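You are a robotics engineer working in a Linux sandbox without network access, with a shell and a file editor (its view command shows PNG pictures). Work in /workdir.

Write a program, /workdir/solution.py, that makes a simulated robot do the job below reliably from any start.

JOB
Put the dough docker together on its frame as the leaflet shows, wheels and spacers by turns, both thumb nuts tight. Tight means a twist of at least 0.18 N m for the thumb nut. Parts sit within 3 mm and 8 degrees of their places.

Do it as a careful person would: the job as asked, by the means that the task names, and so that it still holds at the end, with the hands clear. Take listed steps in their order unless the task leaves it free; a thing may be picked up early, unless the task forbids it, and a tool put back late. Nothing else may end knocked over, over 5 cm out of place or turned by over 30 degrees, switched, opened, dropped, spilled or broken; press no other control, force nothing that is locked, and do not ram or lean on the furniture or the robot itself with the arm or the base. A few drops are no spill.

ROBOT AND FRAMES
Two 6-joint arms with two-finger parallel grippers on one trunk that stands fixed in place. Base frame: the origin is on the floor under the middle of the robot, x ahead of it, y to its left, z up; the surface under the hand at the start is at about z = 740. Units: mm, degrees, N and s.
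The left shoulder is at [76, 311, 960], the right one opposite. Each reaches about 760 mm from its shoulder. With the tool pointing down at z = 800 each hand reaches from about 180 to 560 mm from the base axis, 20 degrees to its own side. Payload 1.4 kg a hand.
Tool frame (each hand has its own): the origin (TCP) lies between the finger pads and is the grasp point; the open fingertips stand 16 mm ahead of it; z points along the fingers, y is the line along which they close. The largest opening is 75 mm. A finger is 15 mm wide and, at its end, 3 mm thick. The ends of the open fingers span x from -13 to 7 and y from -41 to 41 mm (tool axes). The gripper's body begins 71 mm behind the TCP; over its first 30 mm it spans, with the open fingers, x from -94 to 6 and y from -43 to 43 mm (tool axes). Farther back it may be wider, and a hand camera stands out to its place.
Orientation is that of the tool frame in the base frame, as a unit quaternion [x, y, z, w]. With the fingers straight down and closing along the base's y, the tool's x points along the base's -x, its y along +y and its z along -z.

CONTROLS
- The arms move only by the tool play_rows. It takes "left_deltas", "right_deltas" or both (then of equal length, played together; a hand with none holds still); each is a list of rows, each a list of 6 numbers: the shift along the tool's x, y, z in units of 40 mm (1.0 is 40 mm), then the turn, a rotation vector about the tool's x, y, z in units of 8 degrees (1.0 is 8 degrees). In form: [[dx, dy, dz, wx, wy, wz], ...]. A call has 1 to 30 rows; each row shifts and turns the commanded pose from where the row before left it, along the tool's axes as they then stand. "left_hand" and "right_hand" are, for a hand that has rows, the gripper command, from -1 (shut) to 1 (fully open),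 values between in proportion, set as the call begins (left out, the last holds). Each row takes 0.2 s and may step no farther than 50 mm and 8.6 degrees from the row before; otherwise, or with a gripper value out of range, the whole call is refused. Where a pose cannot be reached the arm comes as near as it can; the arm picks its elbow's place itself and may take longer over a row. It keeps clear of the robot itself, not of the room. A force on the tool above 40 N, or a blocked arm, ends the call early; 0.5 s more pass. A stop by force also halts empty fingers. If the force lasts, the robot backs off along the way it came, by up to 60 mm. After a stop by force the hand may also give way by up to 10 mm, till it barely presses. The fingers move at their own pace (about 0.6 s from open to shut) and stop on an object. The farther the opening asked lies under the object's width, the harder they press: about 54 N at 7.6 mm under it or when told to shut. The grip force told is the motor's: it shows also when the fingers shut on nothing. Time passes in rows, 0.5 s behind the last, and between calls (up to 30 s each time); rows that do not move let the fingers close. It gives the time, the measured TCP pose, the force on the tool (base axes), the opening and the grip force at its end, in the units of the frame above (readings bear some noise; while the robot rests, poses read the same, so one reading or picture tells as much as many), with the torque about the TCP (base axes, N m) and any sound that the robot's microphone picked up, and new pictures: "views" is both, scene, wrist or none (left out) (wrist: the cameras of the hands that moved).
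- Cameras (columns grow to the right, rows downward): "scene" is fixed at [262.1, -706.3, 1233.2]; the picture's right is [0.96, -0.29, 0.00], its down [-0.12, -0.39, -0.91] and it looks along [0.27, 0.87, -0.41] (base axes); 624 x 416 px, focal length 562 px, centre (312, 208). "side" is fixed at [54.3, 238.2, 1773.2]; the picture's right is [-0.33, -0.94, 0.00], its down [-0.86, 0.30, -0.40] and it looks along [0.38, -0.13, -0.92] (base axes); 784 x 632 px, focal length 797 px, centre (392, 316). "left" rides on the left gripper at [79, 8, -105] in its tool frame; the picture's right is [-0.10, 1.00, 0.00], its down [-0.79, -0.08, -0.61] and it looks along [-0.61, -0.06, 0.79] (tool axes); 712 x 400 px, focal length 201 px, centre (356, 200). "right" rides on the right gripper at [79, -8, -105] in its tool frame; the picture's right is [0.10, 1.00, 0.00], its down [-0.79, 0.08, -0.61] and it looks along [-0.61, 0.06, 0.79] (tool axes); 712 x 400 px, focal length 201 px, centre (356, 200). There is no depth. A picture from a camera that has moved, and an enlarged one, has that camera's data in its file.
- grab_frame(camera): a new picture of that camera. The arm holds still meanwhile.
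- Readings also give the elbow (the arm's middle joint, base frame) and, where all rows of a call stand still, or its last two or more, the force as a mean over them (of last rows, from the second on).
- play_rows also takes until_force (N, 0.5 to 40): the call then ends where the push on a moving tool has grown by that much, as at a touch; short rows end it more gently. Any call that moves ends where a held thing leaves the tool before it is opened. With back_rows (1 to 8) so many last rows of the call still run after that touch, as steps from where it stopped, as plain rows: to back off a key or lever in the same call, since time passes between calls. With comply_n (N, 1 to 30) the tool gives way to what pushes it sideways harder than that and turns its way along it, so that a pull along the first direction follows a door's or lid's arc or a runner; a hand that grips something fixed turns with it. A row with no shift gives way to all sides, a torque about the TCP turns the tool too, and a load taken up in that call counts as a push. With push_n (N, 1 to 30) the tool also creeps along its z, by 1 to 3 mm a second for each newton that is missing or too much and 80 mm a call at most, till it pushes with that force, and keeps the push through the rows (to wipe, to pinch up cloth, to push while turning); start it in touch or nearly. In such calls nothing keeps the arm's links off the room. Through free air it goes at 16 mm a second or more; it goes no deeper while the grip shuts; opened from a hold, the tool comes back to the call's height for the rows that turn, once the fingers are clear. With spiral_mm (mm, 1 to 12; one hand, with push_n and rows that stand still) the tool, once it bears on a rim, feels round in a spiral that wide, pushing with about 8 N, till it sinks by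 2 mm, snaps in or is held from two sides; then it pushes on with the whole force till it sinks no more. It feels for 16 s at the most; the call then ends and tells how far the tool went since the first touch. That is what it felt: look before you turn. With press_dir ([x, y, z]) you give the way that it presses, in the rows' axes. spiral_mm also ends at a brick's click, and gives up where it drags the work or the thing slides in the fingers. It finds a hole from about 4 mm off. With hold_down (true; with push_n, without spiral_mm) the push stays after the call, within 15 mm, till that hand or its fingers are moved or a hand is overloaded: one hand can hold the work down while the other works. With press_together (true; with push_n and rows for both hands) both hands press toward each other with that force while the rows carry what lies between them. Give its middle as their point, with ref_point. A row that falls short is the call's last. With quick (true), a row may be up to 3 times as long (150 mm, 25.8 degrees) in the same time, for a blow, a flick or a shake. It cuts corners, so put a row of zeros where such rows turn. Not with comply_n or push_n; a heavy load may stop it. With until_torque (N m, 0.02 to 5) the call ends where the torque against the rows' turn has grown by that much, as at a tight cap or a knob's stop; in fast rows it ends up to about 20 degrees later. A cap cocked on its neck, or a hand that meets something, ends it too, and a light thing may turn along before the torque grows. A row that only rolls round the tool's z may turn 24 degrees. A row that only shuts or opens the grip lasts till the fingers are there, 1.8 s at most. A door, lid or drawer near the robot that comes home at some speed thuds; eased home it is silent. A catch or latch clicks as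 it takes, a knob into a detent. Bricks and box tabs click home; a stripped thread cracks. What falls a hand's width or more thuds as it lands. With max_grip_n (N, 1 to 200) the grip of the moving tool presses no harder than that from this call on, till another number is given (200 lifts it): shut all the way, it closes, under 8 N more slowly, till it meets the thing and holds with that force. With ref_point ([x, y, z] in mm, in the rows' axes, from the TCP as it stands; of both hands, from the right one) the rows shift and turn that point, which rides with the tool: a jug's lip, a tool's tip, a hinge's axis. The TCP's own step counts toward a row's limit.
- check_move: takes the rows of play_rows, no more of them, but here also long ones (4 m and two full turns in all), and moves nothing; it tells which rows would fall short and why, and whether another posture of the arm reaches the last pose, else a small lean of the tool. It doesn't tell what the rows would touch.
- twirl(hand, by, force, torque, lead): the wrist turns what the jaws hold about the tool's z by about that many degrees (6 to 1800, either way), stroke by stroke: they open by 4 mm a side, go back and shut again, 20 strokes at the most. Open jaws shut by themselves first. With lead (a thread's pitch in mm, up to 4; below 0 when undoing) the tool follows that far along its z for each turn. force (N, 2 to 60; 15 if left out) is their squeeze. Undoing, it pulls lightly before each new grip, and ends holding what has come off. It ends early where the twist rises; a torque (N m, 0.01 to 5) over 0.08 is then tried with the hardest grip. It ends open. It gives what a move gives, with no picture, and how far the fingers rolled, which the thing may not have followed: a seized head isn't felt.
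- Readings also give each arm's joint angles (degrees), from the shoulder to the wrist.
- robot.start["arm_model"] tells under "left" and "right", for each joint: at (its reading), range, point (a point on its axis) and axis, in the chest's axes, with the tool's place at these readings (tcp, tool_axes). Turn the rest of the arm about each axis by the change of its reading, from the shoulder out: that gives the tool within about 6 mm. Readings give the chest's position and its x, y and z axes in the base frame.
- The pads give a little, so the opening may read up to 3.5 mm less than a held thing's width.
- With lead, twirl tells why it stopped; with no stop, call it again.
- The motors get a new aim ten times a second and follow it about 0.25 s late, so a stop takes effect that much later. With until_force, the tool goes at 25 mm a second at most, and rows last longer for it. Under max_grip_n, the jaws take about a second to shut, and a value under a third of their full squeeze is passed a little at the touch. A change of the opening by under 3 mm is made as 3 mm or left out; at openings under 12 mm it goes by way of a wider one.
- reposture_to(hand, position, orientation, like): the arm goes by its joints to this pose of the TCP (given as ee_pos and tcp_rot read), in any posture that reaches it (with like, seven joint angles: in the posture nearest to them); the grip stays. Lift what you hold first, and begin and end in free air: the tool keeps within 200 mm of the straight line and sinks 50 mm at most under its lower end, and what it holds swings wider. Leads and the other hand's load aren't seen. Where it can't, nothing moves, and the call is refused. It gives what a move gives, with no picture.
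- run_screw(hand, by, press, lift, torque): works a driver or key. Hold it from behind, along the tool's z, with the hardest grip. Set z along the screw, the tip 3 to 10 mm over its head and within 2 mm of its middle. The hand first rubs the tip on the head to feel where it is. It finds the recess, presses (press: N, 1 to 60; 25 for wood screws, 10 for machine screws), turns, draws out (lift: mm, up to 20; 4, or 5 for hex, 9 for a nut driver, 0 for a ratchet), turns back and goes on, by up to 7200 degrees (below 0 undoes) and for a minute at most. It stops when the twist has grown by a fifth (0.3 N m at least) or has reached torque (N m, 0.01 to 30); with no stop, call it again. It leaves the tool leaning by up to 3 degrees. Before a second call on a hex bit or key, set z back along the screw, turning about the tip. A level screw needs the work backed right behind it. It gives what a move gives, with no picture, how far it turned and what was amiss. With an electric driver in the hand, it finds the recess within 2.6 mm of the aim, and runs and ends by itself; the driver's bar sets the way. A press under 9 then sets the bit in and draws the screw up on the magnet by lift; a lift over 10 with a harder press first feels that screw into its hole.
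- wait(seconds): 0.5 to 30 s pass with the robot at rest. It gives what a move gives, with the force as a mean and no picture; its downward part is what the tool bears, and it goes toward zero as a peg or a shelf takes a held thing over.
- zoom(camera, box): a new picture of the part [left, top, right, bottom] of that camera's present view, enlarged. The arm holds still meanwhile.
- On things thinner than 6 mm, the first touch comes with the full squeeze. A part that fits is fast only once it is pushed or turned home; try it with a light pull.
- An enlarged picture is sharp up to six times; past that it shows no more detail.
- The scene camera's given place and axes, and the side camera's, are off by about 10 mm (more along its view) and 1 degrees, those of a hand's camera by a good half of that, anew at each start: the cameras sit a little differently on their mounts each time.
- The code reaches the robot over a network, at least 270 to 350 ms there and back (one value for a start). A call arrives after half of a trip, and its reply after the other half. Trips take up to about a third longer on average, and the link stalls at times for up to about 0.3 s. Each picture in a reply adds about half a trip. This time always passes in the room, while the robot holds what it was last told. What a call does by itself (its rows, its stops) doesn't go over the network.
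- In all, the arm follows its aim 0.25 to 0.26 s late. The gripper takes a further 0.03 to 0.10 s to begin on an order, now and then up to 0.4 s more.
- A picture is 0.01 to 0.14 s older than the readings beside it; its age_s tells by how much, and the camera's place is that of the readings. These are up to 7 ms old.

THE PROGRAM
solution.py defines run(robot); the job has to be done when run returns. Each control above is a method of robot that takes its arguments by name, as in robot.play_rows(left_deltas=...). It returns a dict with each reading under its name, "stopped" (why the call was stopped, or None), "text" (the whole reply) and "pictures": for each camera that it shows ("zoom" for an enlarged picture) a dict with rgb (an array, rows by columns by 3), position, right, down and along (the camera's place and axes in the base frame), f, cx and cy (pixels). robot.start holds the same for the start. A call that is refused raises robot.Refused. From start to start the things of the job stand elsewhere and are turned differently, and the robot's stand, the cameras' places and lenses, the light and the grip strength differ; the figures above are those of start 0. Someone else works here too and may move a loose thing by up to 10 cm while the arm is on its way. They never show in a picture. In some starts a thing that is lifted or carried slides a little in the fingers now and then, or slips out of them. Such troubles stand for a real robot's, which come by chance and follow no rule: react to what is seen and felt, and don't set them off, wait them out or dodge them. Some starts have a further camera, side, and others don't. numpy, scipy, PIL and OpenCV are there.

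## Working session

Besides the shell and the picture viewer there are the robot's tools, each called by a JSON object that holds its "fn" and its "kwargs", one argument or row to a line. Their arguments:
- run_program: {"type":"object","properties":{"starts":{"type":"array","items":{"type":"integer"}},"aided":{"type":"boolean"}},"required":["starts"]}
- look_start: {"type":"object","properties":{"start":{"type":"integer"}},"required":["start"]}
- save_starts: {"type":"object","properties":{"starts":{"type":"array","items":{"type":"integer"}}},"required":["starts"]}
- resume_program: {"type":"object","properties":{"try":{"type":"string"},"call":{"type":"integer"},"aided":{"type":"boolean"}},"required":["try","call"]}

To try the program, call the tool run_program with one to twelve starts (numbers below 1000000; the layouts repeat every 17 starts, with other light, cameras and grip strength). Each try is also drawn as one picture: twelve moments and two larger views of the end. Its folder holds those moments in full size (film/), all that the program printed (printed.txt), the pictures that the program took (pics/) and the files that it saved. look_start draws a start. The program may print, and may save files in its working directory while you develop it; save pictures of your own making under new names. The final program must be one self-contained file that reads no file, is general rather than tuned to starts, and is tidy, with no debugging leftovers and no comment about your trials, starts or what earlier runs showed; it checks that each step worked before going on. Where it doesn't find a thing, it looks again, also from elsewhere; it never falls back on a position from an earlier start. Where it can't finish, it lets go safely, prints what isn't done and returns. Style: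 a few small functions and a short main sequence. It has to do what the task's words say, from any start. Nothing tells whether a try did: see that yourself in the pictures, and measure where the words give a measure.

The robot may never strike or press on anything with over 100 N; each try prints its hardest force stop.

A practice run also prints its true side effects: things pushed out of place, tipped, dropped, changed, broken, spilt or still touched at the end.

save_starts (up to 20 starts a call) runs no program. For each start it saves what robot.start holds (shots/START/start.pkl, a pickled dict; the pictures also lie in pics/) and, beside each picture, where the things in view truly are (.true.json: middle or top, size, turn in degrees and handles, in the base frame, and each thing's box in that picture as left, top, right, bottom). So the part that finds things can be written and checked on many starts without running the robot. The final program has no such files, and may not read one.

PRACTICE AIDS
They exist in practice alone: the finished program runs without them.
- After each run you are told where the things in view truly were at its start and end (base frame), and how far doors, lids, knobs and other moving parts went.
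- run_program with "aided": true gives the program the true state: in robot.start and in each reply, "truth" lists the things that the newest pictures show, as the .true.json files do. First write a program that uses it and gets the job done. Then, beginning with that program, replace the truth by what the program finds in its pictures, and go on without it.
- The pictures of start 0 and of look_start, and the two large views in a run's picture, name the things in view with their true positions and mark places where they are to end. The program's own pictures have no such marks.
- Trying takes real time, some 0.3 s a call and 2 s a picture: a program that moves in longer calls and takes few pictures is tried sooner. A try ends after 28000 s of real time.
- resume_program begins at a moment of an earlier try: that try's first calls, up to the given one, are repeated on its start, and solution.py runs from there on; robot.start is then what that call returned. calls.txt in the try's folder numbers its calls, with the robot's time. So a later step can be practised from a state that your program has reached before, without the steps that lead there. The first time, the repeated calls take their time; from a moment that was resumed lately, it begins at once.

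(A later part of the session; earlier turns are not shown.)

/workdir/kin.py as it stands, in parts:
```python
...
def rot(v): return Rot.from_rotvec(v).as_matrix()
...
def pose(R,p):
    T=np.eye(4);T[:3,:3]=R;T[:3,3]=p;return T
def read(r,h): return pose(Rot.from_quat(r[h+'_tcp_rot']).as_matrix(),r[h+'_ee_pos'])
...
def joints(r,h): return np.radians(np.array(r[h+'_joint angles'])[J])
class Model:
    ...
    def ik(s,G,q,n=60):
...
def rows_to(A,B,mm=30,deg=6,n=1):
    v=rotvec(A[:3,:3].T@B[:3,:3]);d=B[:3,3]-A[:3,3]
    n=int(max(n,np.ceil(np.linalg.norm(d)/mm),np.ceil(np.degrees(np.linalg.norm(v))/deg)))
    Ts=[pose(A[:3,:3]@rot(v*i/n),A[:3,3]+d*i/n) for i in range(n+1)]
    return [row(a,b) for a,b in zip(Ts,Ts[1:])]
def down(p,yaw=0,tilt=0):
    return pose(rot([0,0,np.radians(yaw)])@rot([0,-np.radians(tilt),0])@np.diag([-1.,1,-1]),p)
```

{"fn": "run_program", "kwargs": {
  "starts": [0]
}}

```text
start 0: the program ran to its end; ended at 59 s after 53 calls; force stops 0; side effects: none; picture: runs/003_start0/film.png
truly, at the start (base frame, mm): spiked wheel middle [292.0, -45.0, 746.0], turned -132.0 degrees; spacer ring middle [390.0, 78.0, 746.0], turned 87.0 degrees; spiked wheel middle [594.0, -71.0, 746.0], turned 95.0 degrees; spacer ring middle [390.0, 405.0, 746.0], turned -1.0 degrees; spiked wheel middle [419.0, -145.0, 746.0], turned -114.0 degrees; spacer ring middle [580.0, 465.0, 746.0], turned -176.0 degrees; spiked wheel middle [590.0, -178.0, 746.0], turned 177.0 degrees; docker handle middle [624.0, 320.0, 761.0], turned 126.0 degrees; side plate middle [487.0, 370.0, 761.0], turned -90.0 degrees; thumb nut middle [340.0, 148.0, 747.0], turned -34.0 degrees; thumb nut middle [501.0, 156.0, 753.0], turned 176.0 degrees;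 dough docker frame middle [507.0, 40.0, 810.0], turned -90.0 degrees; mozzarella slice middle [460.0, -298.0, 754.0], turned -30.0 degrees; black olive middle [526.0, -298.0, 757.0], turned 7.0 degrees; mozzarella slice middle [457.0, -362.0, 754.0], turned 30.0 degrees; mushroom cap middle [523.0, -362.0, 756.0], turned 67.0 degrees
truly, at the end (base frame, mm): spiked wheel middle [292.0, -45.0, 746.0], turned -132.0 degrees; spacer ring middle [390.0, 78.0, 746.0], turned 87.0 degrees; spiked wheel middle [594.0, -71.0, 746.0], turned 95.0 degrees; spacer ring middle [390.0, 405.0, 746.0], turned -1.0 degrees; spiked wheel middle [419.0, -145.0, 746.0], turned -114.0 degrees; spacer ring middle [580.0, 465.0, 746.0], turned -176.0 degrees; spiked wheel middle [590.0, -178.0, 746.0], turned 177.0 degrees; docker handle middle [624.0, 320.0, 761.0], turned 126.0 degrees; side plate middle [487.0, 370.0, 761.0], turned -90.0 degrees; thumb nut middle [340.0, 148.0, 747.0], turned -34.0 degrees; thumb nut middle [501.0, 156.0, 753.0], turned 176.0 degrees; mozzarella slice middle [460.0, -298.0, 754.0], turned -30.0 degrees; black olive middle [526.0, -298.0, 757.0], turned 7.0 degrees; mozzarella slice middle [457.0, -362.0, 754.0], turned 30.0 degrees; mushroom cap middle [523.0, -362.0, 756.0], turned 67.0 degrees; black olive middle [592.0, -298.0, 757.0], turned 44.0 degrees
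[0, 0, 1] t 43.8 pos [ 429.1 -201.6  930.8] err [-0.9 -1.6 -3.2] [-0.44  0.43 -0.24] dq [ 0.01  0.33  0.26 -0.09  0.26  0.09] fk [ 0.05  0.72 -0.14] F [-4.2, -1.1, -1.2] None 1.3
[0, 0, -1] t 44.9 pos [ 429.1 -201.7  930.9] err [-0.9 -1.7 -1.1] [-0.44  0.43 -0.24] dq [ 0.01  0.26 -0.11  0.35  0.26  0.09] fk [ 0.05  0.82 -0.24] F [-0.9, 0.5, 0.2] None 0.7
[0, 0, -1] t 45.9 pos [ 430.4 -201.1  930.9] err [ 0.4 -1.1  0.9] [-0.27  0.11 -0.34] dq [ 0.01  0.19 -0.48  0.49  0.26  0.09] fk [-0.03  0.55 -0.04] F [1.2, 0.2, 0.7] None 0.6
[0, 0, -1] t 46.9 pos [ 429.4 -201.2  928.5] err [-0.6 -1.2  0.5] [-0.39  0.21 -0.36] dq [ 0.01  0.12 -0.24  0.53  0.26  0.09] fk [-0.27  0.31 -0.38] F [0.7, 0.0, -0.6] None 0.7
[0, 0, -1] t 48.0 pos [ 429.7 -200.7  927.9] err [-0.3 -0.7  1.9] [-0.27 -0.   -0.23] dq [ 0.11  0.04 -0.4   0.57  0.26  0.19] fk [-0.1   0.71 -0.51] F [-0.4, 0.7, 1.3] None 0.7
[0, 0, -1] t 49.1 pos [ 430.2 -200.6  927. ] err [ 0.2 -0.6  3. ] [-0.14 -0.12 -0.2 ] dq [ 0.01 -0.15 -0.46  0.5   0.26  0.09] fk [ 0.23  0.06 -0.13] F [3.7, 0.6, 1.1] None 1.3
[0, 0, -1] t 50.2 pos [ 429.6 -201.2  924.3] err [-0.4 -1.2  2.3] [-0.18  0.01 -0.1 ] dq [ 0.01 -0.13 -0.31  0.54  0.26  0.09] fk [-0.03  0.43 -0.3 ] F [-2.3, 0.0, -0.1] None 0.8
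[0, 0, -1] t 51.2 pos [ 430.6 -200.5  923.9] err [ 0.6 -0.5  3.9] [-0.13 -0.23 -0.2 ] dq [ 0.01 -0.22 -0.56  0.58  0.26  0.09] fk [ 0.11  0.04 -0.11] F [0.2, 0.0, 0.5] None 0.7
big[1, 0, 0] t 52.5 pos [ 468.7 -200.5  922.2] err [-1.3 -0.5  2.2] [-0.13 -0.23 -0.2 ] dq [ 0.08 -0.54  0.25 -0.01  0.27  0.28] fk [0.52 0.34 0.35] F [-4.5, -0.2, -1.0] None 0.9
big[-1, 0, 0] t 53.7 pos [ 430.8 -200.3  920.6] err [ 0.8 -0.3  0.6] [-0.12  0.24  0.03] dq [-0.09  0.38 -0.66  0.48 -0.04 -0.11] fk [ 0.41  0.02 -0.05] F [5.3, 0.8, 0.7] None 0.7
big[0, 1, 0] t 55.0 pos [ 430.  -159.2  921.2] err [-0.   0.8  1.2] [ 0.28 -0.18  0.1 ] dq [ 0.08 -0.1  -0.09 -0.01 -0.13  0.01] fk [ 0.22  0.26 -0.11] F [-1.1, -1.5, 0.2] None 1.4
big[0, -1, 0] t 56.3 pos [ 430.1 -199.7  919.2] err [ 0.1  0.3 -0.8] [-0.32  0.33 -0.23] dq [ 0.21  0.48 -0.46  0.48  0.26  0.29] fk [-0.32  0.53 -0.28] F [1.9, 0.8, 0.1] None 0.9
big[0, 0, 1] t 57.5 pos [ 429.2 -200.6  956.8] err [-0.8 -0.6 -3.2] [-0.35  0.57 -0.24] dq [0.01 0.43 0.03 0.14 0.26 0.19] fk [ 0.23 -0.13  0.22] F [-3.2, -1.4, -2.3] None 0.8
big[0, 0, -1] t 58.8 pos [ 431.1 -200.1  924.2] err [ 1.1 -0.1  4.2] [-0.08 -0.45 -0.32] dq [ 0.11 -0.22 -0.56  0.48  0.26  0.19] fk [-0.18  0.47 -0.34] F [1.0, -0.1, 1.4] None 0.7
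```

```bash
cd /workdir; head -100 runs/003_start0/printed.txt | cut -c1-210
```

```text
zero t 0.9 pos [ 311.6 -120.8  994. ] err [ 0.  -0.1  0. ] [ 0.   -0.   -0.11] dq [ 0.03  0.13 -0.08  0.03  0.05  0.06] fk [ 0.17  0.3  -0.33] F [-0.1, 0.1, 0.0] None 0.6
time: 0.9
left_ee_pos: [258.8, 471.9, 994.0]
left_tcp_rot: [-0.001, 1.0, 0.008, 0.003]
left_ft_force: [-0.7, -0.2, 1.0]
left_mean force: [0.05, 0.1, -0.14]
left_wrist_torque: [0.03, 0.0, -0.01]
left_grip_width: 75.0
left_grasp_force: 0.1
left_joint angles: [-35.0, 4.8, 0.0, 96.3, 78.1, 90.6, -34.9]
left_elbow: [94.8, 324.0, 1223.0]
right_ee_pos: [311.6, -120.8, 994.0]
right_tcp_rot: [-0.002, 1.0, -0.002, 0.001]
right_ft_force: [-0.1, 0.1, 0.0]
right_mean force: [-0.01, -0.11, -0.04]
right_wrist_torque: [0.0, 0.0, 0.03]
right_grip_width: 75.0
right_grasp_force: 0.1
right_joint angles: [31.4, 16.5, 0.0, 82.5, 81.1, 90.3, 31.1]
right_elbow: [141.0, -251.1, 1213.1]
right joints allow a turn about the tool's z of: [90.0, -160.0]
chest position: [0.0, 0.1, 960.0]
chest axes: [[1.0, 0.0, 0.0], [0.0, 1.0, 0.0], [0.0, 0.0, 1.0]]
dict_keys(['stopped', 'text', 'time', 'left_ee_pos', 'left_tcp_rot', 'left_ft_force', 'left_mean force', 'left_wrist_torque', 'left_grip_width', 'left_grasp_force', 'left_joint angles', 'left_elbow', 'right_ee_
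go t 3.0 pos [ 432.4 -198.9  921.3] err [2.4 1.1 1.3] [-0.22 -0.11 -0.46] dq [ 0.21  0.48 -0.86  0.28  0.46  0.59] fk [ 0.25  0.15 -0.24] F [-2.8, -1.1, -0.5] None 1.3
time: 3.0
left_ee_pos: [258.8, 471.8, 994.0]
left_tcp_rot: [-0.001, 1.0, 0.008, 0.003]
left_ft_force: [0.3, 0.0, -0.1]
left_wrist_torque: [0.0, 0.0, 0.0]
left_grip_width: 75.0
left_grasp_force: 0.0
left_joint angles: [-34.9, 4.8, 0.0, 96.3, 78.1, 90.6, -34.9]
left_elbow: [94.8, 324.0, 1223.0]
right_ee_pos: [432.4, -198.9, 921.3]
right_tcp_rot: [-0.125, 0.977, 0.02, 0.173]
right_ft_force: [-2.8, -1.1, -0.5]
right_wrist_torque: [-0.05, 0.06, -0.08]
right_grip_width: 75.0
right_grasp_force: 0.0
right_joint angles: [15.3, 17.1, 0.0, 98.2, 44.6, 90.5, 0.7]
right_elbow: [154.1, -274.1, 1211.8]
right joints allow a turn about the tool's z of: [120.0, -120.0]
chest position: [0.0, 0.1, 960.0]
chest axes: [[1.0, 0.0, 0.0], [0.0, 1.0, 0.0], [0.0, 0.0, 1.0]]
zero t 4.0 pos [ 432.6 -198.9  921.2] err [2.6 1.1 1.2] [-0.31 -0.24 -0.48] dq [ 0.31  0.48 -0.86  0.28  0.56  0.49] fk [-0.03  0.45 -0.14] F [-0.5, -0.2, 1.0] None 0.7
zero t 5.0 pos [ 432.6 -198.9  921.1] err [2.6 1.1 1.1] [-0.22 -0.11 -0.46] dq [ 0.31  0.48 -0.86  0.28  0.56  0.49] fk [-0.03  0.45 -0.04] F [0.0, -0.7, -0.1] None 0.8
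zero t 6.1 pos [ 432.6 -198.9  921.1] err [2.6 1.1 1.1] [-0.22 -0.11 -0.46] dq [ 0.31  0.48 -0.86  0.28  0.56  0.49] fk [-0.03  0.45 -0.04] F [-0.1, -0.4, 0.4] None 1.3
[1, 0, 0] t 7.1 pos [ 432.7 -199.5  919.8] err [ 0.7  0.5 -0.2] [-0.34 -0.01 -0.48] dq [ 0.29  0.27 -0.32  0.15  0.59  0.47] fk [-0.07  0.29 -0.01] F [-1.5, -1.0, -0.3] None 0.7
[1, 0, 0] t 8.2 pos [ 434.  -198.9  920.3] err [-0.   1.1  0.3] [-0.34 -0.01 -0.48] dq [ 0.37  0.06 -0.18  0.12  0.62  0.55] fk [0.06 0.08 0.14] F [-1.0, 0.2, -0.4] None 0.7
[1, 0, 0] t 9.4 pos [ 436.2 -199.7  920.7] err [0.2 0.3 0.7] [-0.34 -0.01 -0.48] dq [ 0.25  0.04 -0.13  0.09  0.55  0.42] fk [-0.05  0.19 -0.39] F [-1.9, 0.4, -1.0] None 0.8
[1, 0, 0] t 10.6 pos [ 437.7 -199.8  920.2] err [-0.3  0.2  0.2] [-0.35 -0.13 -0.37] dq [ 0.23 -0.07  0.02  0.05  0.57  0.39] fk [-0.   -0.08  0.12] F [-4.2, -1.4, -1.3] None 0.7
[1, 0, 0] t 11.7 pos [ 439.8 -200.3  920.8] err [-0.2 -0.3  0.8] [-0.31 -0.24 -0.48] dq [ 0.21 -0.08 -0.02  0.11  0.6   0.47] fk [-0.07  0.25 -0.2 ] F [-0.4, -0.3, 0.0] None 1.2
[1, 0, 0] t 12.7 pos [ 441.8 -200.   920.2] err [-0.2 -0.   0.2] [-0.35 -0.13 -0.37] dq [ 0.28 -0.1   0.04 -0.04  0.63  0.44] fk [0.12 0.46 0.31] F [-2.0, -0.4, -0.7] None 0.8
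[1, 0, 0] t 13.8 pos [ 443.5 -199.8  919.8] err [-0.5  0.2 -0.2] [-0.35 -0.13 -0.37] dq [ 0.26 -0.12  0.2  -0.08  0.55  0.51] fk [-0.2   0.21  0.03] F [-1.4, 0.9, 0.1] None 0.7
[-1, 0, 0] t 14.8 pos [ 442.  -200.3  918.8] err [-0.  -0.3 -1.2] [-0.38  0.09 -0.36] dq [ 0.18  0.2  -0.06 -0.04  0.53  0.44] fk [0.31 0.45 0.25] F [3.1, 0.6, 0.3] None 0.7
[-1, 0, 0] t 16.0 pos [ 440.2 -200.4  918.2] err [ 0.2 -0.4 -1.8] [-0.52  0.3  -0.38] dq [ 0.11  0.42 -0.22  0.11  0.5   0.27] fk [ 0.3  -0.01  0.15] F [4.9, 2.2, 1.1] None 0.8
[-1, 0, 0] t 17.0 pos [ 438.2 -201.   918.4] err [ 0.2 -1.  -1.6] [-0.52  0.3  -0.38] dq [ 0.03  0.43 -0.28  0.25  0.47  0.29] fk [0.11 0.09 0.04] F [1.3, 0.5, -0.2] None 1.1
[-1, 0, 0] t 18.0 pos [ 436.1 -201.5  918.2] err [ 0.1 -1.5 -1.8] [-0.54  0.42 -0.38] dq [-0.05  0.44 -0.33  0.29  0.45  0.12] fk [0.45 0.05 0.4 ] F [1.9, 1.0, 1.2] None 0.7
[-1, 0, 0] t 19.1 pos [ 434.5 -201.5  918.7] err [ 0.5 -1.5 -1.3] [-0.54  0.42 -0.38] dq [-0.03  0.56 -0.48  0.42  0.42  0.15] fk [ 0.1   0.31 -0.17] F [1.1, 0.9, 1.0] None 0.7
[-1, 0, 0] t 20.2 pos [ 432.8 -201.7  918.1] err [ 0.8 -1.7 -1.9] [-0.44  0.43 -0.24] dq [-0.11  0.57 -0.42  0.35  0.39  0.07] fk [-0.07  0.01  0.13] F [1.3, 0.4, 0.1] None 0.7
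[-1, 0, 0] t 21.2 pos [ 430.1 -201.7  918.6] err [ 0.1 -1.7 -1.4] [-0.44  0.43 -0.24] dq [ 0.01  0.38 -0.26  0.38  0.46 -0.01] fk [-0.28  0.32  0.02] F [1.7, 0.1, 1.2] None 0.8
[0, 1, 0] t 22.2 pos [ 429.9 -199.8  918.5] err [-0.1 -1.8 -1.5] [-0.35  0.44 -0.11] dq [-0.09  0.37 -0.21  0.34  0.36  0.01] fk [-0.06  0.05 -0.01] F [-0.6, -0.5, -0.6] None 1.2
[0, 1, 0] t 23.3 pos [ 428.8 -196.7  918.4] err [-1.2 -0.7 -1.6] [-0.26  0.45  0.02] dq [ 0.11  0.25 -0.06  0.31  0.26  0.03] fk [0.09 0.39 0.09] F [-0.9, -0.6, -0.4] None 0.7
[0, 1, 0] t 24.4 pos [ 428.7 -195.   919.1] err [-1.3 -1.  -0.9] [-0.34  0.33 -0.11] dq [ 0.01  0.14 -0.01  0.27  0.16  0.05] fk [ 0.26  0.34 -0.12] F [-1.1, -1.1, -0.8] None 0.7
[0, 1, 0] t 25.5 pos [ 428.9 -193.   919.5] err [-1.1 -1.  -0.5] [-0.21  0.23 -0.1 ] dq [ 0.01  0.02  0.05  0.23  0.05 -0.03] fk [-0.04  0.56 -0.02] F [-5.1, -1.7, -0.3] None 0.8
[0, 1, 0] t 26.5 pos [ 429.2 -190.9  920.2] err [-0.8 -0.9  0.2] [0.01 0.15 0.05] dq [-0.08 -0.    0.01  0.19  0.05 -0.01] fk [ 0.21 -0.03 -0.35] F [-1.4, -0.9, 0.0] None 0.7
[0, 1, 0] t 27.6 pos [ 428.8 -189.3  920.1] err [-1.2 -1.3  0.1] [-0.08  0.13 -0.08] dq [-0.08 -0.13  0.17  0.15  0.05  0.01] fk [ 0.06  0.24 -0.25] F [-0.3, -0.4, 0.5] None 1.2
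[0, 1, 0] t 28.7 pos [ 429.4 -187.2  920.9] err [-0.6 -1.2  0.9] [ 0.05  0.02 -0.05] dq [-0.08 -0.15  0.04  0.1  -0.05 -0.06] fk [ 0.23  0.65 -0.18] F [-0.7, -0.1, -0.1] None 0.8
[0, -1, 0] t 29.8 pos [ 429.6 -188.1  920.5] err [-0.4 -0.1  0.5] [-0.05  0.02 -0.19] dq [ 0.02 -0.03 -0.13  0.15  0.05  0.11] fk [0.44 0.18 0.22] F [-1.0, -0.6, -1.9] None 0.8
[0, -1, 0] t 30.8 pos [ 430.5 -190.   920.4] err [ 0.5 -0.   0.4] [-0.05  0.02 -0.19] dq [ 0.02  0.1  -0.19  0.09  0.15  0.19] fk [ 0.08 -0.03 -0.11] F [1.9, 0.7, 0.1] None 0.7
[0, -1, 0] t 31.9 pos [ 430.6 -190.9  920.5] err [0.6 1.1 0.5] [-0.16  0.01 -0.21] dq [ 0.21  0.22 -0.35  0.13  0.25  0.37] fk [ 0.19  0.15 -0.21] F [0.2, 0.2, 0.0] None 0.8
[0, -1, 0] t 33.0 pos [ 430.5 -193.1  919.8] err [ 0.5  0.9 -0.2] [-0.25 -0.   -0.35] dq [ 0.21  0.34 -0.41  0.17  0.26  0.35] fk [ 0.34  0.32 -0.02] F [1.3, 0.8, 0.2] None 1.3
[0, -1, 0] t 34.0 pos [ 429.7 -195.4  918.2] err [-0.3  0.6 -1.8] [-0.32  0.33 -0.23] dq [ 0.21  0.45 -0.16  0.21  0.26  0.33] fk [-0.29  0.17 -0.42] F [1.7, 0.0, -0.6] None 0.9
[0, -1, 0] t 35.1 pos [ 430.3 -197.5  918.7] err [ 0.3  0.5 -1.3] [-0.32  0.33 -0.23] dq [ 0.21  0.47 -0.31  0.24  0.36  0.31] fk [-0.22  0.14 -0.28] F [1.0, 0.7, -0.5] None 0.8
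[0, -1, 0] t 36.1 pos [ 430.5 -199.6  919.3] err [ 0.5  0.4 -0.7] [-0.3   0.22 -0.23] dq [ 0.21  0.38 -0.46  0.28  0.36  0.29] fk [0.23 0.39 0.39] F [0.9, 0.9, 0.0] None 0.8
[0, 0, 1] t 37.2 pos [ 430.5 -199.9  920.6] err [ 0.5  0.1 -1.4] [-0.17  0.12 -0.21] dq [ 0.11  0.27 -0.11 -0.06  0.36  0.29] fk [ 0.14 -0.03  0.29] F [0.9, 0.2, 0.2] None 0.7
[0, 0, 1] t 38.3 pos [ 428.8 -200.9  921.1] err [-1.2 -0.9 -2.9] [-0.44  0.43 -0.24] dq [0.11 0.25 0.14 0.   0.36 0.19] fk [0.38 0.49 0.58] F [0.1, 0.3, 0.1] None 1.3
[0, 0, 1] t 39.4 pos [ 428.8 -200.8  922.5] err [-1.2 -0.8 -3.5] [-0.44  0.43 -0.24] dq [ 0.11  0.34  0.3  -0.03  0.36  0.19] fk [-0.26  0.22 -0.1 ] F [0.5, 0.0, -1.4] None 0.8
[0, 0, 1] t 40.5 pos [ 429.3 -201.3  925. ] err [-0.7 -1.3 -3. ] [-0.33  0.44 -0.22] dq [0.01 0.42 0.06 0.03 0.26 0.19] fk [0.22 0.6  0.06] F [-0.9, -0.2, -1.2] None 0.8
[0, 0, 1] t 41.6 pos [ 429.5 -201.6  927.1] err [-0.5 -1.6 -2.9] [-0.33  0.44 -0.22] dq [-0.09  0.39  0.12 -0.01  0.26  0.09] fk [ 0.1   0.15 -0.17] F [1.7, 1.3, -0.1] None 0.8
[0, 0, 1] t 42.6 pos [ 429.1 -200.9  928.7] err [-0.9 -0.9 -3.3] [-0.44  0.43 -0.24] dq [ 0.01  0.36  0.29 -0.05  0.26  0.09] fk [-0.28 -0.07 -0.41] F [-3.9, -1.6, -2.2] None 0.7
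[0, 0, 1] t 43.8 pos [ 429.1 -201.6  930.8] err [-0.9 -1.6 -3.2] [-0.44  0.43 -0.24] dq [ 0.01  0.33  0.26 -0.09  0.26  0.09] fk [ 0.05  0.72 -0.14] F [-4.2, -1.1, -1.2] None 1.3
[0, 0, -1] t 44.9 pos [ 429.1 -201.7  930.9] err [-0.9 -1.7 -1.1] [-0.44  0.43 -0.24] dq [ 0.01  0.26 -0.11  0.35  0.26  0.09] fk [ 0.05  0.82 -0.24] F [-0.9, 0.5, 0.2] None 0.7
[0, 0, -1] t 45.9 pos [ 430.4 -201.1  930.9] err [ 0.4 -1.1  0.9] [-0.27  0.11 -0.34] dq [ 0.01  0.19 -0.48  0.49  0.26  0.09] fk [-0.03  0.55 -0.04] F [1.2, 0.2, 0.7] None 0.6
[0, 0, -1] t 46.9 pos [ 429.4 -201.2  928.5] err [-0.6 -1.2  0.5] [-0.39  0.21 -0.36] dq [ 0.01  0.12 -0.24  0.53  0.26  0.09] fk [-0.27  0.31 -0.38] F [0.7, 0.0, -0.6] None 0.7
[0, 0, -1] t 48.0 pos [ 429.7 -200.7  927.9] err [-0.3 -0.7  1.9] [-0.27 -0.   -0.23] dq [ 0.11  0.04 -0.4   0.57  0.26  0.19] fk [-0.1   0.71 -0.51] F [-0.4, 0.7, 1.3] None 0.7
[0, 0, -1] t 49.1 pos [ 430.2 -200.6  927. ] err [ 0.2 -0.6  3. ] [-0.14 -0.12 -0.2 ] dq [ 0.01 -0.15 -0.46  0.5   0.26  0.09] fk [ 0.23  0.06 -0.13] F [3.7, 0.6, 1.1] None 1.3
[0, 0, -1] t 50.2 pos [ 429.6 -201.2  924.3] err [-0.4 -1.2  2.3] [-0.18  0.01 -0.1 ] dq [ 0.01 -0.13 -0.31  0.54  0.26  0.09] fk [-0.03  0.43 -0.3 ] F [-2.3, 0.0, -0.1] None 0.8
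[0, 0, -1] t 51.2 pos [ 430.6 -200.5  923.9] err [ 0.6 -0.5  3.9] [-0.13 -0.23 -0.2 ] dq [ 0.01 -0.22 -0.56  0.58  0.26  0.09] fk [ 0.11  0.04 -0.11] F [0.2, 0.0, 0.5] None 0.7
big[1, 0, 0] t 52.5 pos [ 468.7 -200.5  922.2] err [-1.3 -0.5  2.2] [-0.13 -0.23 -0.2 ] dq [ 0.08 -0.54  0.25 -0.01  0.27  0.28] fk [0.52 0.34 0.35] F [-4.5, -0.2, -1.0] None 0.9
big[-1, 0, 0] t 53.7 pos [ 430.8 -200.3  920.6] err [ 0.8 -0.3  0.6] [-0.12  0.24  0.03] dq [-0.09  0.38 -0.66  0.48 -0.04 -0.11] fk [ 0.41  0.02 -0.05] F [5.3, 0.8, 0.7] None 0.7
big[0, 1, 0] t 55.0 pos [ 430.  -159.2  921.2] err [-0.   0.8  1.2] [ 0.28 -0.18  0.1 ] dq [ 0.08 -0.1  -0.09 -0.01 -0.13  0.01] fk [ 0.22  0.26 -0.11] F [-1.1, -1.5, 0.2] None 1.4
big[0, -1, 0] t 56.3 pos [ 430.1 -199.7  919.2] err [ 0.1  0.3 -0.8] [-0.32  0.33 -0.23] dq [ 0.21  0.48 -0.46  0.48  0.26  0.29] fk [-0.32  0.53 -0.28] F [1.9, 0.8, 0.1] None 0.9
big[0, 0, 1] t 57.5 pos [ 429.2 -200.6  956.8] err [-0.8 -0.6 -3.2] [-0.35  0.57 -0.24] dq [0.01 0.43 0.03 0.14 0.26 0.19] fk [ 0.23 -0.13  0.22] F [-3.2, -1.4, -2.3] None 0.8
big[0, 0, -1] t 58.8 pos [ 431.1 -200.1  924.2] err [ 1.1 -0.1  4.2] [-0.08 -0.45 -0.32] dq [ 0.11 -0.22 -0.56  0.48  0.26  0.19] fk [-0.18  0.47 -0.34] F [1.0, -0.1, 1.4] None 0.7
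```

```bash
cd /workdir; cat > explib.py <<'E'
import time,pickle
from PIL import Image
np.set_printoptions(precision=2,suppress=True,linewidth=200)
def proj(p,X):
    X=np.atleast_2d(X)-p['position'];z=X@p['along']
    return np.c_[p['f']*(X@p['right'])/z+p['cx'],p['f']*(X@p['down'])/z+p['cy']]
class Arm:
    def __init__(s,robot,h):
        s.robot=robot;s.h=h;s.M=Model(robot.start,h);s.r=robot.start;s.cmd=read(s.r,h);s.base=np.array([60,300. if h=='left' else -300.])
    @property
    def T(s): return read(s.r,s.h)
    def play(s,rows,hand=None,**k):
        if hand is not None:k[s.h+'_hand']=hand
        for i in range(0,len(rows),30):
            s.r=s.robot.play_rows(**{s.h+'_deltas':rows[i:i+30]},**k)
            for w in rows[i:i+30]: s.cmd=s.cmd@pose(rot(np.radians(np.array(w[3:])*8)),np.array(w[:3])*40)
            if s.r['stopped']:
                print('STOP',s.r['stopped']);s.cmd=s.T;break
        return s.r
    def go(s,G,mm=40,deg=7,**k): return s.play(rows_to(s.cmd,G,mm,deg),**k)
    def fine(s,G,n=3,tol=0.5):
        s.go(G)
        for i in range(n):
            T=s.T;e=G[:3,3]-T[:3,3]
            if np.linalg.norm(e)<tol:break
            s.go(pose(G[:3,:3]@T[:3,:3].T@s.cmd[:3,:3],s.cmd[:3,3]+e))
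    def az(s,p): return np.degrees(np.arctan2(p[1]-s.base[1],p[0]-s.base[0]))
def zoom_on(robot,cam,pic,X,pad=1.25):
    uv=proj(pic,X);H,W=pic['rgb'].shape[:2]
    c=(uv.min(0)+uv.max(0))/2;s=max(np.ptp(uv[:,0])/W,np.ptp(uv[:,1])/H)*pad;s=min(1,max(s,1/6))
    w,h=W*s,H*s;l=np.clip(c[0]-w/2,0,W-w);t=np.clip(c[1]-h/2,0,H-h)
    return robot.zoom(camera=cam,box=[float(l),float(t),float(l+w),float(t+h)])['pictures']['zoom']
def cube(c,h): return np.array(c)+np.array([[a,b,d] for a in(-1,1) for b in (-1,1) for d in (-1,1)])*h
def lite(r): return {k:v for k,v in r.items() if k not in('pictures','arm_model')}
E
cat > exp2.py <<'E'
def run(robot):
    print(str(robot.start['truth'])[:300])
    tr=robot.start['truth']
    things=tr if isinstance(tr,list) else tr['things']
    F=np.array([t for t in things if 'frame' in t['name']][0]['centre'])
    arms={h:Arm(robot,h) for h in('left','right')};log=[]
    for h,a in arms.items(): a.go(down([300,a.base[1]*1.1,1000],0,10))
    for h,a in arms.items():
        sg=1 if h=='left' else -1
        az=a.az(F);u=np.array([np.cos(np.radians(az)),np.sin(np.radians(az)),0]);v=np.array([-u[1],u[0],0])
        P=[(-60,0,950,0,20),(-30,0,900,0,35),(0,0,895,0,38),(0,0,895,35,42),(0,0,895,-35,42),(0,0,895,0,55),(0,0,895,0,38),(-120,0,860,0,35),(-150,0,830,0,20),(-150,100*sg,900,-30*sg,20),(-100,-60*sg,900,25*sg,30),(-100,0,1000,0,5),(-200,0,900,0,30)]
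        for i,(dr,dt,z,yaw,tilt) in enumerate(P):
            p=F+u*dr+v*dt;p[2]=z;G=down(p,az+yaw,tilt)
            q,e=a.M.ik(G,joints(a.r,h))
            if e>1: print('unreach',h,i,e);continue
            r=a.go(G,views='wrist');pic=r['pictures'][h]
            zz=zoom_on(robot,h,pic,cube(F-[0,0,50],[45,75,20]),1.3)
            log.append(dict(h=h,i=i,r=lite(r),pic=pic,zoom=zz,cmd=a.cmd.copy()))
            if i==2:
                log[-1]['scene']=zoom_on(robot,'scene',robot.start['pictures']['scene'],cube(p-u*40+[0,0,20],[90,90,90]),1)
                log[-1]['side']=zoom_on(robot,'side',robot.start['pictures']['side'],cube(p-u*40+[0,0,20],[90,90,90]),1)
        for g in (1,0.3,-0.4,-1):
            a.play([[0]*6]*4,hand=g)
            log.append(dict(h=h,i='g',r=lite(a.r),zoom=robot.zoom(camera=h,box=[206,130,506,299])['pictures']['zoom']))
        a.go(down([300,a.base[1]*1.1,1000],0,10),hand=1)
    pickle.dump(dict(log=log,start=robot.start),open('log.pkl','wb'))
E
cat kin.py explib.py exp2.py > solution.py
```

```text
(no output)
```

{"fn": "run_program", "kwargs": {
  "starts": [0,2,7,11],
  "aided": true
}}

```text
start 0: the program ran to its end; ended at 90 s after 72 calls; force stops 0; side effects: none; picture: runs/004_start0/film.png
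truly, at the start (base frame, mm): spiked wheel middle [292.0, -45.0, 746.0], turned -132.0 degrees; spacer ring middle [390.0, 78.0, 746.0], turned 87.0 degrees; spiked wheel middle [594.0, -71.0, 746.0], turned 95.0 degrees; spacer ring middle [390.0, 405.0, 746.0], turned -1.0 degrees; spiked wheel middle [419.0, -145.0, 746.0], turned -114.0 degrees; spacer ring middle [580.0, 465.0, 746.0], turned -176.0 degrees; spiked wheel middle [590.0, -178.0, 746.0], turned 177.0 degrees; docker handle middle [624.0, 320.0, 761.0], turned 126.0 degrees; side plate middle [487.0, 370.0, 761.0], turned -90.0 degrees; thumb nut middle [340.0, 148.0, 747.0], turned -34.0 degrees; thumb nut middle [501.0, 156.0, 753.0], turned 176.0 degrees; dough docker frame middle [507.0, 40.0, 810.0], turned -90.0 degrees; mozzarella slice middle [460.0, -298.0, 754.0], turned -30.0 degrees; black olive middle [526.0, -298.0, 757.0], turned 7.0 degrees; mozzarella slice middle [457.0, -362.0, 754.0], turned 30.0 degrees; mushroom cap middle [523.0, -362.0, 756.0], turned 67.0 degrees
truly, at the end (base frame, mm): spiked wheel middle [292.0, -45.0, 746.0], turned -132.0 degrees; spacer ring middle [390.0, 78.0, 746.0], turned 87.0 degrees; spiked wheel middle [594.0, -71.0, 746.0], turned 95.0 degrees; spacer ring middle [390.0, 405.0, 746.0], turned -1.0 degrees; spiked wheel middle [419.0, -145.0, 746.0], turned -114.0 degrees; spacer ring middle [580.0, 465.0, 746.0], turned -176.0 degrees; spiked wheel middle [590.0, -178.0, 746.0], turned 177.0 degrees; docker handle middle [624.0, 320.0, 761.0], turned 126.0 degrees; side plate middle [487.0, 370.0, 761.0], turned -90.0 degrees; thumb nut middle [340.0, 148.0, 747.0], turned -34.0 degrees; thumb nut middle [501.0, 156.0, 753.0], turned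 176.0 degrees; mozzarella slice middle [457.0, -362.0, 754.0], turned 30.0 degrees; mozzarella slice middle [460.0, -298.0, 754.0], turned -30.0 degrees; mushroom cap middle [523.0, -362.0, 756.0], turned 67.0 degrees; black olive middle [526.0, -298.0, 757.0], turned 7.0 degrees; parts board middle [537.0, 320.0, 762.0], turned -90.0 degrees
[{'name': 'spiked wheel', 'centre': [292.0, -45.0, 746.0], 'size': [55.0, 53.0, 12.0], 'yaw': -132.0, 'tilt': 0, 'foot_top_z': [740.0, 752.0]}, {'name': 'spacer ring', 'centre': [390.0, 78.0, 746.0], 'size': [19.0, 18.0, 12.0], 'yaw': 87.0, 'tilt': 0, 'foot_top_z': [740.0, 752.0]}, {'name': 'spiked 
unreach left 11 36.562048823347425
unreach right 11 94.4129953825868

start 2: the program ran to its end; ended at 91 s after 72 calls; force stops 0; side effects: none; picture: runs/004_start2/film.png
truly, at the start (base frame, mm): spiked wheel middle [378.0, -121.0, 746.0], turned 34.0 degrees; spacer ring middle [513.0, -270.0, 746.0], turned -109.0 degrees; spiked wheel middle [636.0, -166.0, 746.0], turned 154.0 degrees; spacer ring middle [604.0, 17.0, 746.0], turned 113.0 degrees; spiked wheel middle [432.0, -298.0, 746.0], turned -140.0 degrees; spacer ring middle [400.0, -190.0, 746.0], turned -151.0 degrees; spiked wheel middle [597.0, -309.0, 746.0], turned -87.0 degrees; docker handle middle [382.0, 111.0, 751.0], turned 93.0 degrees; side plate middle [511.0, 289.0, 761.0], turned -95.0 degrees; thumb nut middle [348.0, 297.0, 747.0], turned -174.0 degrees; thumb nut middle [557.0, 214.0, 757.0], turned -159.0 degrees; dough docker frame middle [507.0, -60.0, 810.0], turned -90.0 degrees; mozzarella slice middle [460.0, -398.0, 754.0], turned -30.0 degrees; black olive middle [526.0, -398.0, 757.0], turned 7.0 degrees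; parts board middle [556.0, 235.0, 762.0], turned -95.0 degrees; mozzarella slice middle [457.0, -462.0, 754.0], turned 30.0 degrees
truly, at the end (base frame, mm): spiked wheel middle [378.0, -121.0, 746.0], turned 34.0 degrees; spacer ring middle [513.0, -270.0, 746.0], turned -109.0 degrees; spiked wheel middle [636.0, -166.0, 746.0], turned 154.0 degrees; spacer ring middle [604.0, 17.0, 746.0], turned 113.0 degrees; spiked wheel middle [432.0, -298.0, 746.0], turned -140.0 degrees; spacer ring middle [400.0, -190.0, 746.0], turned -151.0 degrees; spiked wheel middle [597.0, -309.0, 746.0], turned -87.0 degrees; docker handle middle [382.0, 111.0, 751.0], turned 93.0 degrees; side plate middle [511.0, 289.0, 761.0], turned -95.0 degrees; thumb nut middle [348.0, 297.0, 747.0], turned -174.0 degrees; thumb nut middle [557.0, 214.0, 757.0], turned -159.0 degrees; mozzarella slice middle [460.0, -398.0, 754.0], turned -30.0 degrees; mozzarella slice middle [457.0, -462.0, 754.0], turned 30.0 degrees; black olive middle [526.0, -398.0, 757.0], turned 7.0 degrees; mushroom cap middle [523.0, -462.0, 756.0], turned 67.0 degrees; parts board middle [556.0, 235.0, 762.0], turned -95.0 degrees
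[{'name': 'spiked wheel', 'centre': [378.0, -121.0, 746.0], 'size': [55.0, 53.0, 12.0], 'yaw': 34.0, 'tilt': 0, 'foot_top_z': [740.0, 752.0]}, {'name': 'spacer ring', 'centre': [513.0, -270.0, 746.0], 'size': [19.0, 18.0, 12.0], 'yaw': -109.0, 'tilt': 0, 'foot_top_z': [740.0, 752.0]}, {'name': 'spik
unreach left 11 89.67556852341863
unreach right 11 13.84562946906619

start 7: the program ran to its end; ended at 89 s after 72 calls; force stops 0; side effects: none; picture: runs/004_start7/film.png
truly, at the start (base frame, mm): spiked wheel middle [367.0, -127.0, 746.0], turned -43.0 degrees; spacer ring middle [509.0, 103.0, 746.0], turned 147.0 degrees; spiked wheel middle [609.0, -175.0, 746.0], turned 36.0 degrees; spacer ring middle [406.0, 17.0, 746.0], turned 134.0 degrees; spiked wheel middle [349.0, -296.0, 746.0], turned 124.0 degrees; spacer ring middle [354.0, 138.0, 746.0], turned -153.0 degrees; spiked wheel middle [450.0, -247.0, 746.0], turned 158.0 degrees; docker handle middle [570.0, 326.0, 761.0], turned 14.0 degrees; side plate middle [430.0, 326.0, 761.0], turned -90.0 degrees; thumb nut middle [414.0, 66.0, 747.0], turned 50.0 degrees; thumb nut middle [616.0, -62.0, 747.0], turned -125.0 degrees; dough docker frame middle [507.0, -60.0, 810.0], turned -90.0 degrees; mozzarella slice middle [460.0, -398.0, 754.0], turned -30.0 degrees; parts board middle [481.0, 276.0, 762.0], turned -90.0 degrees; black olive middle [526.0, -398.0, 757.0], turned 7.0 degrees; mozzarella slice middle [457.0, -462.0, 754.0], turned 30.0 degrees
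truly, at the end (base frame, mm): spiked wheel middle [367.0, -127.0, 746.0], turned -43.0 degrees; spacer ring middle [509.0, 103.0, 746.0], turned 147.0 degrees; spiked wheel middle [609.0, -175.0, 746.0], turned 36.0 degrees; spacer ring middle [406.0, 17.0, 746.0], turned 134.0 degrees; spiked wheel middle [349.0, -296.0, 746.0], turned 124.0 degrees; spacer ring middle [354.0, 138.0, 746.0], turned -153.0 degrees; spiked wheel middle [450.0, -247.0, 746.0], turned 158.0 degrees; docker handle middle [570.0, 326.0, 761.0], turned 14.0 degrees; side plate middle [430.0, 326.0, 761.0], turned -90.0 degrees; thumb nut middle [414.0, 66.0, 747.0], turned 50.0 degrees; thumb nut middle [616.0, -62.0, 747.0], turned -125.0 degrees; mozzarella slice middle [460.0, -398.0, 754.0], turned -30.0 degrees; parts board middle [481.0, 276.0, 762.0], turned -90.0 degrees; mozzarella slice middle [457.0, -462.0, 754.0], turned 30.0 degrees; black olive middle [526.0, -398.0, 757.0], turned 7.0 degrees; mushroom cap middle [523.0, -462.0, 756.0], turned 67.0 degrees
[{'name': 'spiked wheel', 'centre': [367.0, -127.0, 746.0], 'size': [55.0, 53.0, 12.0], 'yaw': -43.0, 'tilt': 0, 'foot_top_z': [740.0, 752.0]}, {'name': 'spacer ring', 'centre': [509.0, 103.0, 746.0], 'size': [19.0, 18.0, 12.0], 'yaw': 147.0, 'tilt': 0, 'foot_top_z': [740.0, 752.0]}, {'name': 'spike
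unreach left 11 89.62940107369198
unreach right 11 13.24441281247945

start 11: the program ran to its end; ended at 89 s after 70 calls; force stops 0; side effects: none; picture: runs/004_start11/film.png
truly, at the start (base frame, mm): spiked wheel middle [515.0, -138.0, 746.0], turned -106.0 degrees; spacer ring middle [438.0, -23.0, 746.0], turned -55.0 degrees; spiked wheel middle [629.0, -149.0, 746.0], turned -62.0 degrees; spacer ring middle [462.0, 40.0, 746.0], turned -131.0 degrees; spiked wheel middle [374.0, -254.0, 746.0], turned 86.0 degrees; spacer ring middle [704.0, 179.0, 746.0], turned 107.0 degrees; spiked wheel middle [566.0, -246.0, 746.0], turned 171.0 degrees; docker handle middle [570.0, 364.0, 760.0], turned -100.0 degrees; side plate middle [503.0, 302.0, 761.0], turned -89.0 degrees; thumb nut middle [388.0, -8.0, 747.0], turned -22.0 degrees; thumb nut middle [507.0, 177.0, 757.0], turned 61.0 degrees; mozzarella slice middle [510.0, -348.0, 754.0], turned -30.0 degrees; dough docker frame middle [557.0, -10.0, 810.0], turned -90.0 degrees; mozzarella slice middle [507.0, -412.0, 754.0], turned 30.0 degrees; black olive middle [576.0, -348.0, 757.0], turned 7.0 degrees; parts board middle [554.0, 253.0, 762.0], turned -89.0 degrees
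truly, at the end (base frame, mm): spiked wheel middle [515.0, -138.0, 746.0], turned -106.0 degrees; spacer ring middle [438.0, -23.0, 746.0], turned -55.0 degrees; spiked wheel middle [629.0, -149.0, 746.0], turned -62.0 degrees; spacer ring middle [462.0, 40.0, 746.0], turned -131.0 degrees; spiked wheel middle [374.0, -254.0, 746.0], turned 86.0 degrees; spacer ring middle [704.0, 179.0, 746.0], turned 107.0 degrees; spiked wheel middle [566.0, -246.0, 746.0], turned 171.0 degrees; docker handle middle [570.0, 364.0, 760.0], turned -100.0 degrees; side plate middle [503.0, 302.0, 761.0], turned -89.0 degrees; thumb nut middle [388.0, -8.0, 747.0], turned -22.0 degrees; thumb nut middle [507.0, 177.0, 757.0], turned 61.0 degrees; mozzarella slice middle [510.0, -348.0, 754.0], turned -30.0 degrees; mozzarella slice middle [507.0, -412.0, 754.0], turned 30.0 degrees; parts board middle [554.0, 253.0, 762.0], turned -89.0 degrees; black olive middle [576.0, -348.0, 757.0], turned 7.0 degrees; mushroom cap middle [573.0, -412.0, 756.0], turned 67.0 degrees
[{'name': 'spiked wheel', 'centre': [515.0, -138.0, 746.0], 'size': [55.0, 53.0, 12.0], 'yaw': -106.0, 'tilt': 0, 'foot_top_z': [740.0, 752.0]}, {'name': 'spacer ring', 'centre': [438.0, -23.0, 746.0], 'size': [19.0, 18.0, 12.0], 'yaw': -55.0, 'tilt': 0, 'foot_top_z': [740.0, 752.0]}, {'name': 'spik
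unreach left 0 2.7352955733224547
unreach left 11 50.56779052149253
unreach right 11 88.74451202643823
```

```bash
cd /workdir; ls runs
```

```text
002_start4
003_start0
004_start0
004_start11
004_start2
004_start7
```

```bash
cd /workdir; cat > v1.py <<'E'
import pickle,numpy as np
from PIL import Image
def grid(ims,cols,out,w=None):
    ims=[Image.fromarray(i) if isinstance(i,np.ndarray) else i for i in ims]
    if w: ims=[i.resize((w,int(i.size[1]*w/i.size[0])),Image.LANCZOS) for i in ims]
    W=max(i.size[0] for i in ims);H=max(i.size[1] for i in ims)
    M=Image.new('RGB',(W*cols,H*((len(ims)+cols-1)//cols)))
    for k,i in enumerate(ims): M.paste(i,((k%cols)*W,(k//cols)*H))
    M.save(out)
E
python3 -c "
from v1 import *
L=pickle.load(open('runs/004_start2/log.pkl','rb'))['log']
R=[l for l in L if l['h']=='right']
grid([R[2]['pic']['rgb'],R[2]['zoom']['rgb'],R[3]['pic']['rgb'],R[3]['zoom']['rgb']]+[l['zoom']['rgb'] for l in R[-4:]],2,'a.png')
Lf=[l for l in L if l['h']=='left']
grid([R[2]['scene']['rgb'],R[2]['side']['rgb'],Lf[2]['scene']['rgb'],Lf[2]['side']['rgb']],2,'b.png')
print([l['r']['right_grip_width'] for l in R[-4:]])
"
```

```text
[74.9, 49.0, 23.1, 0.0]
```

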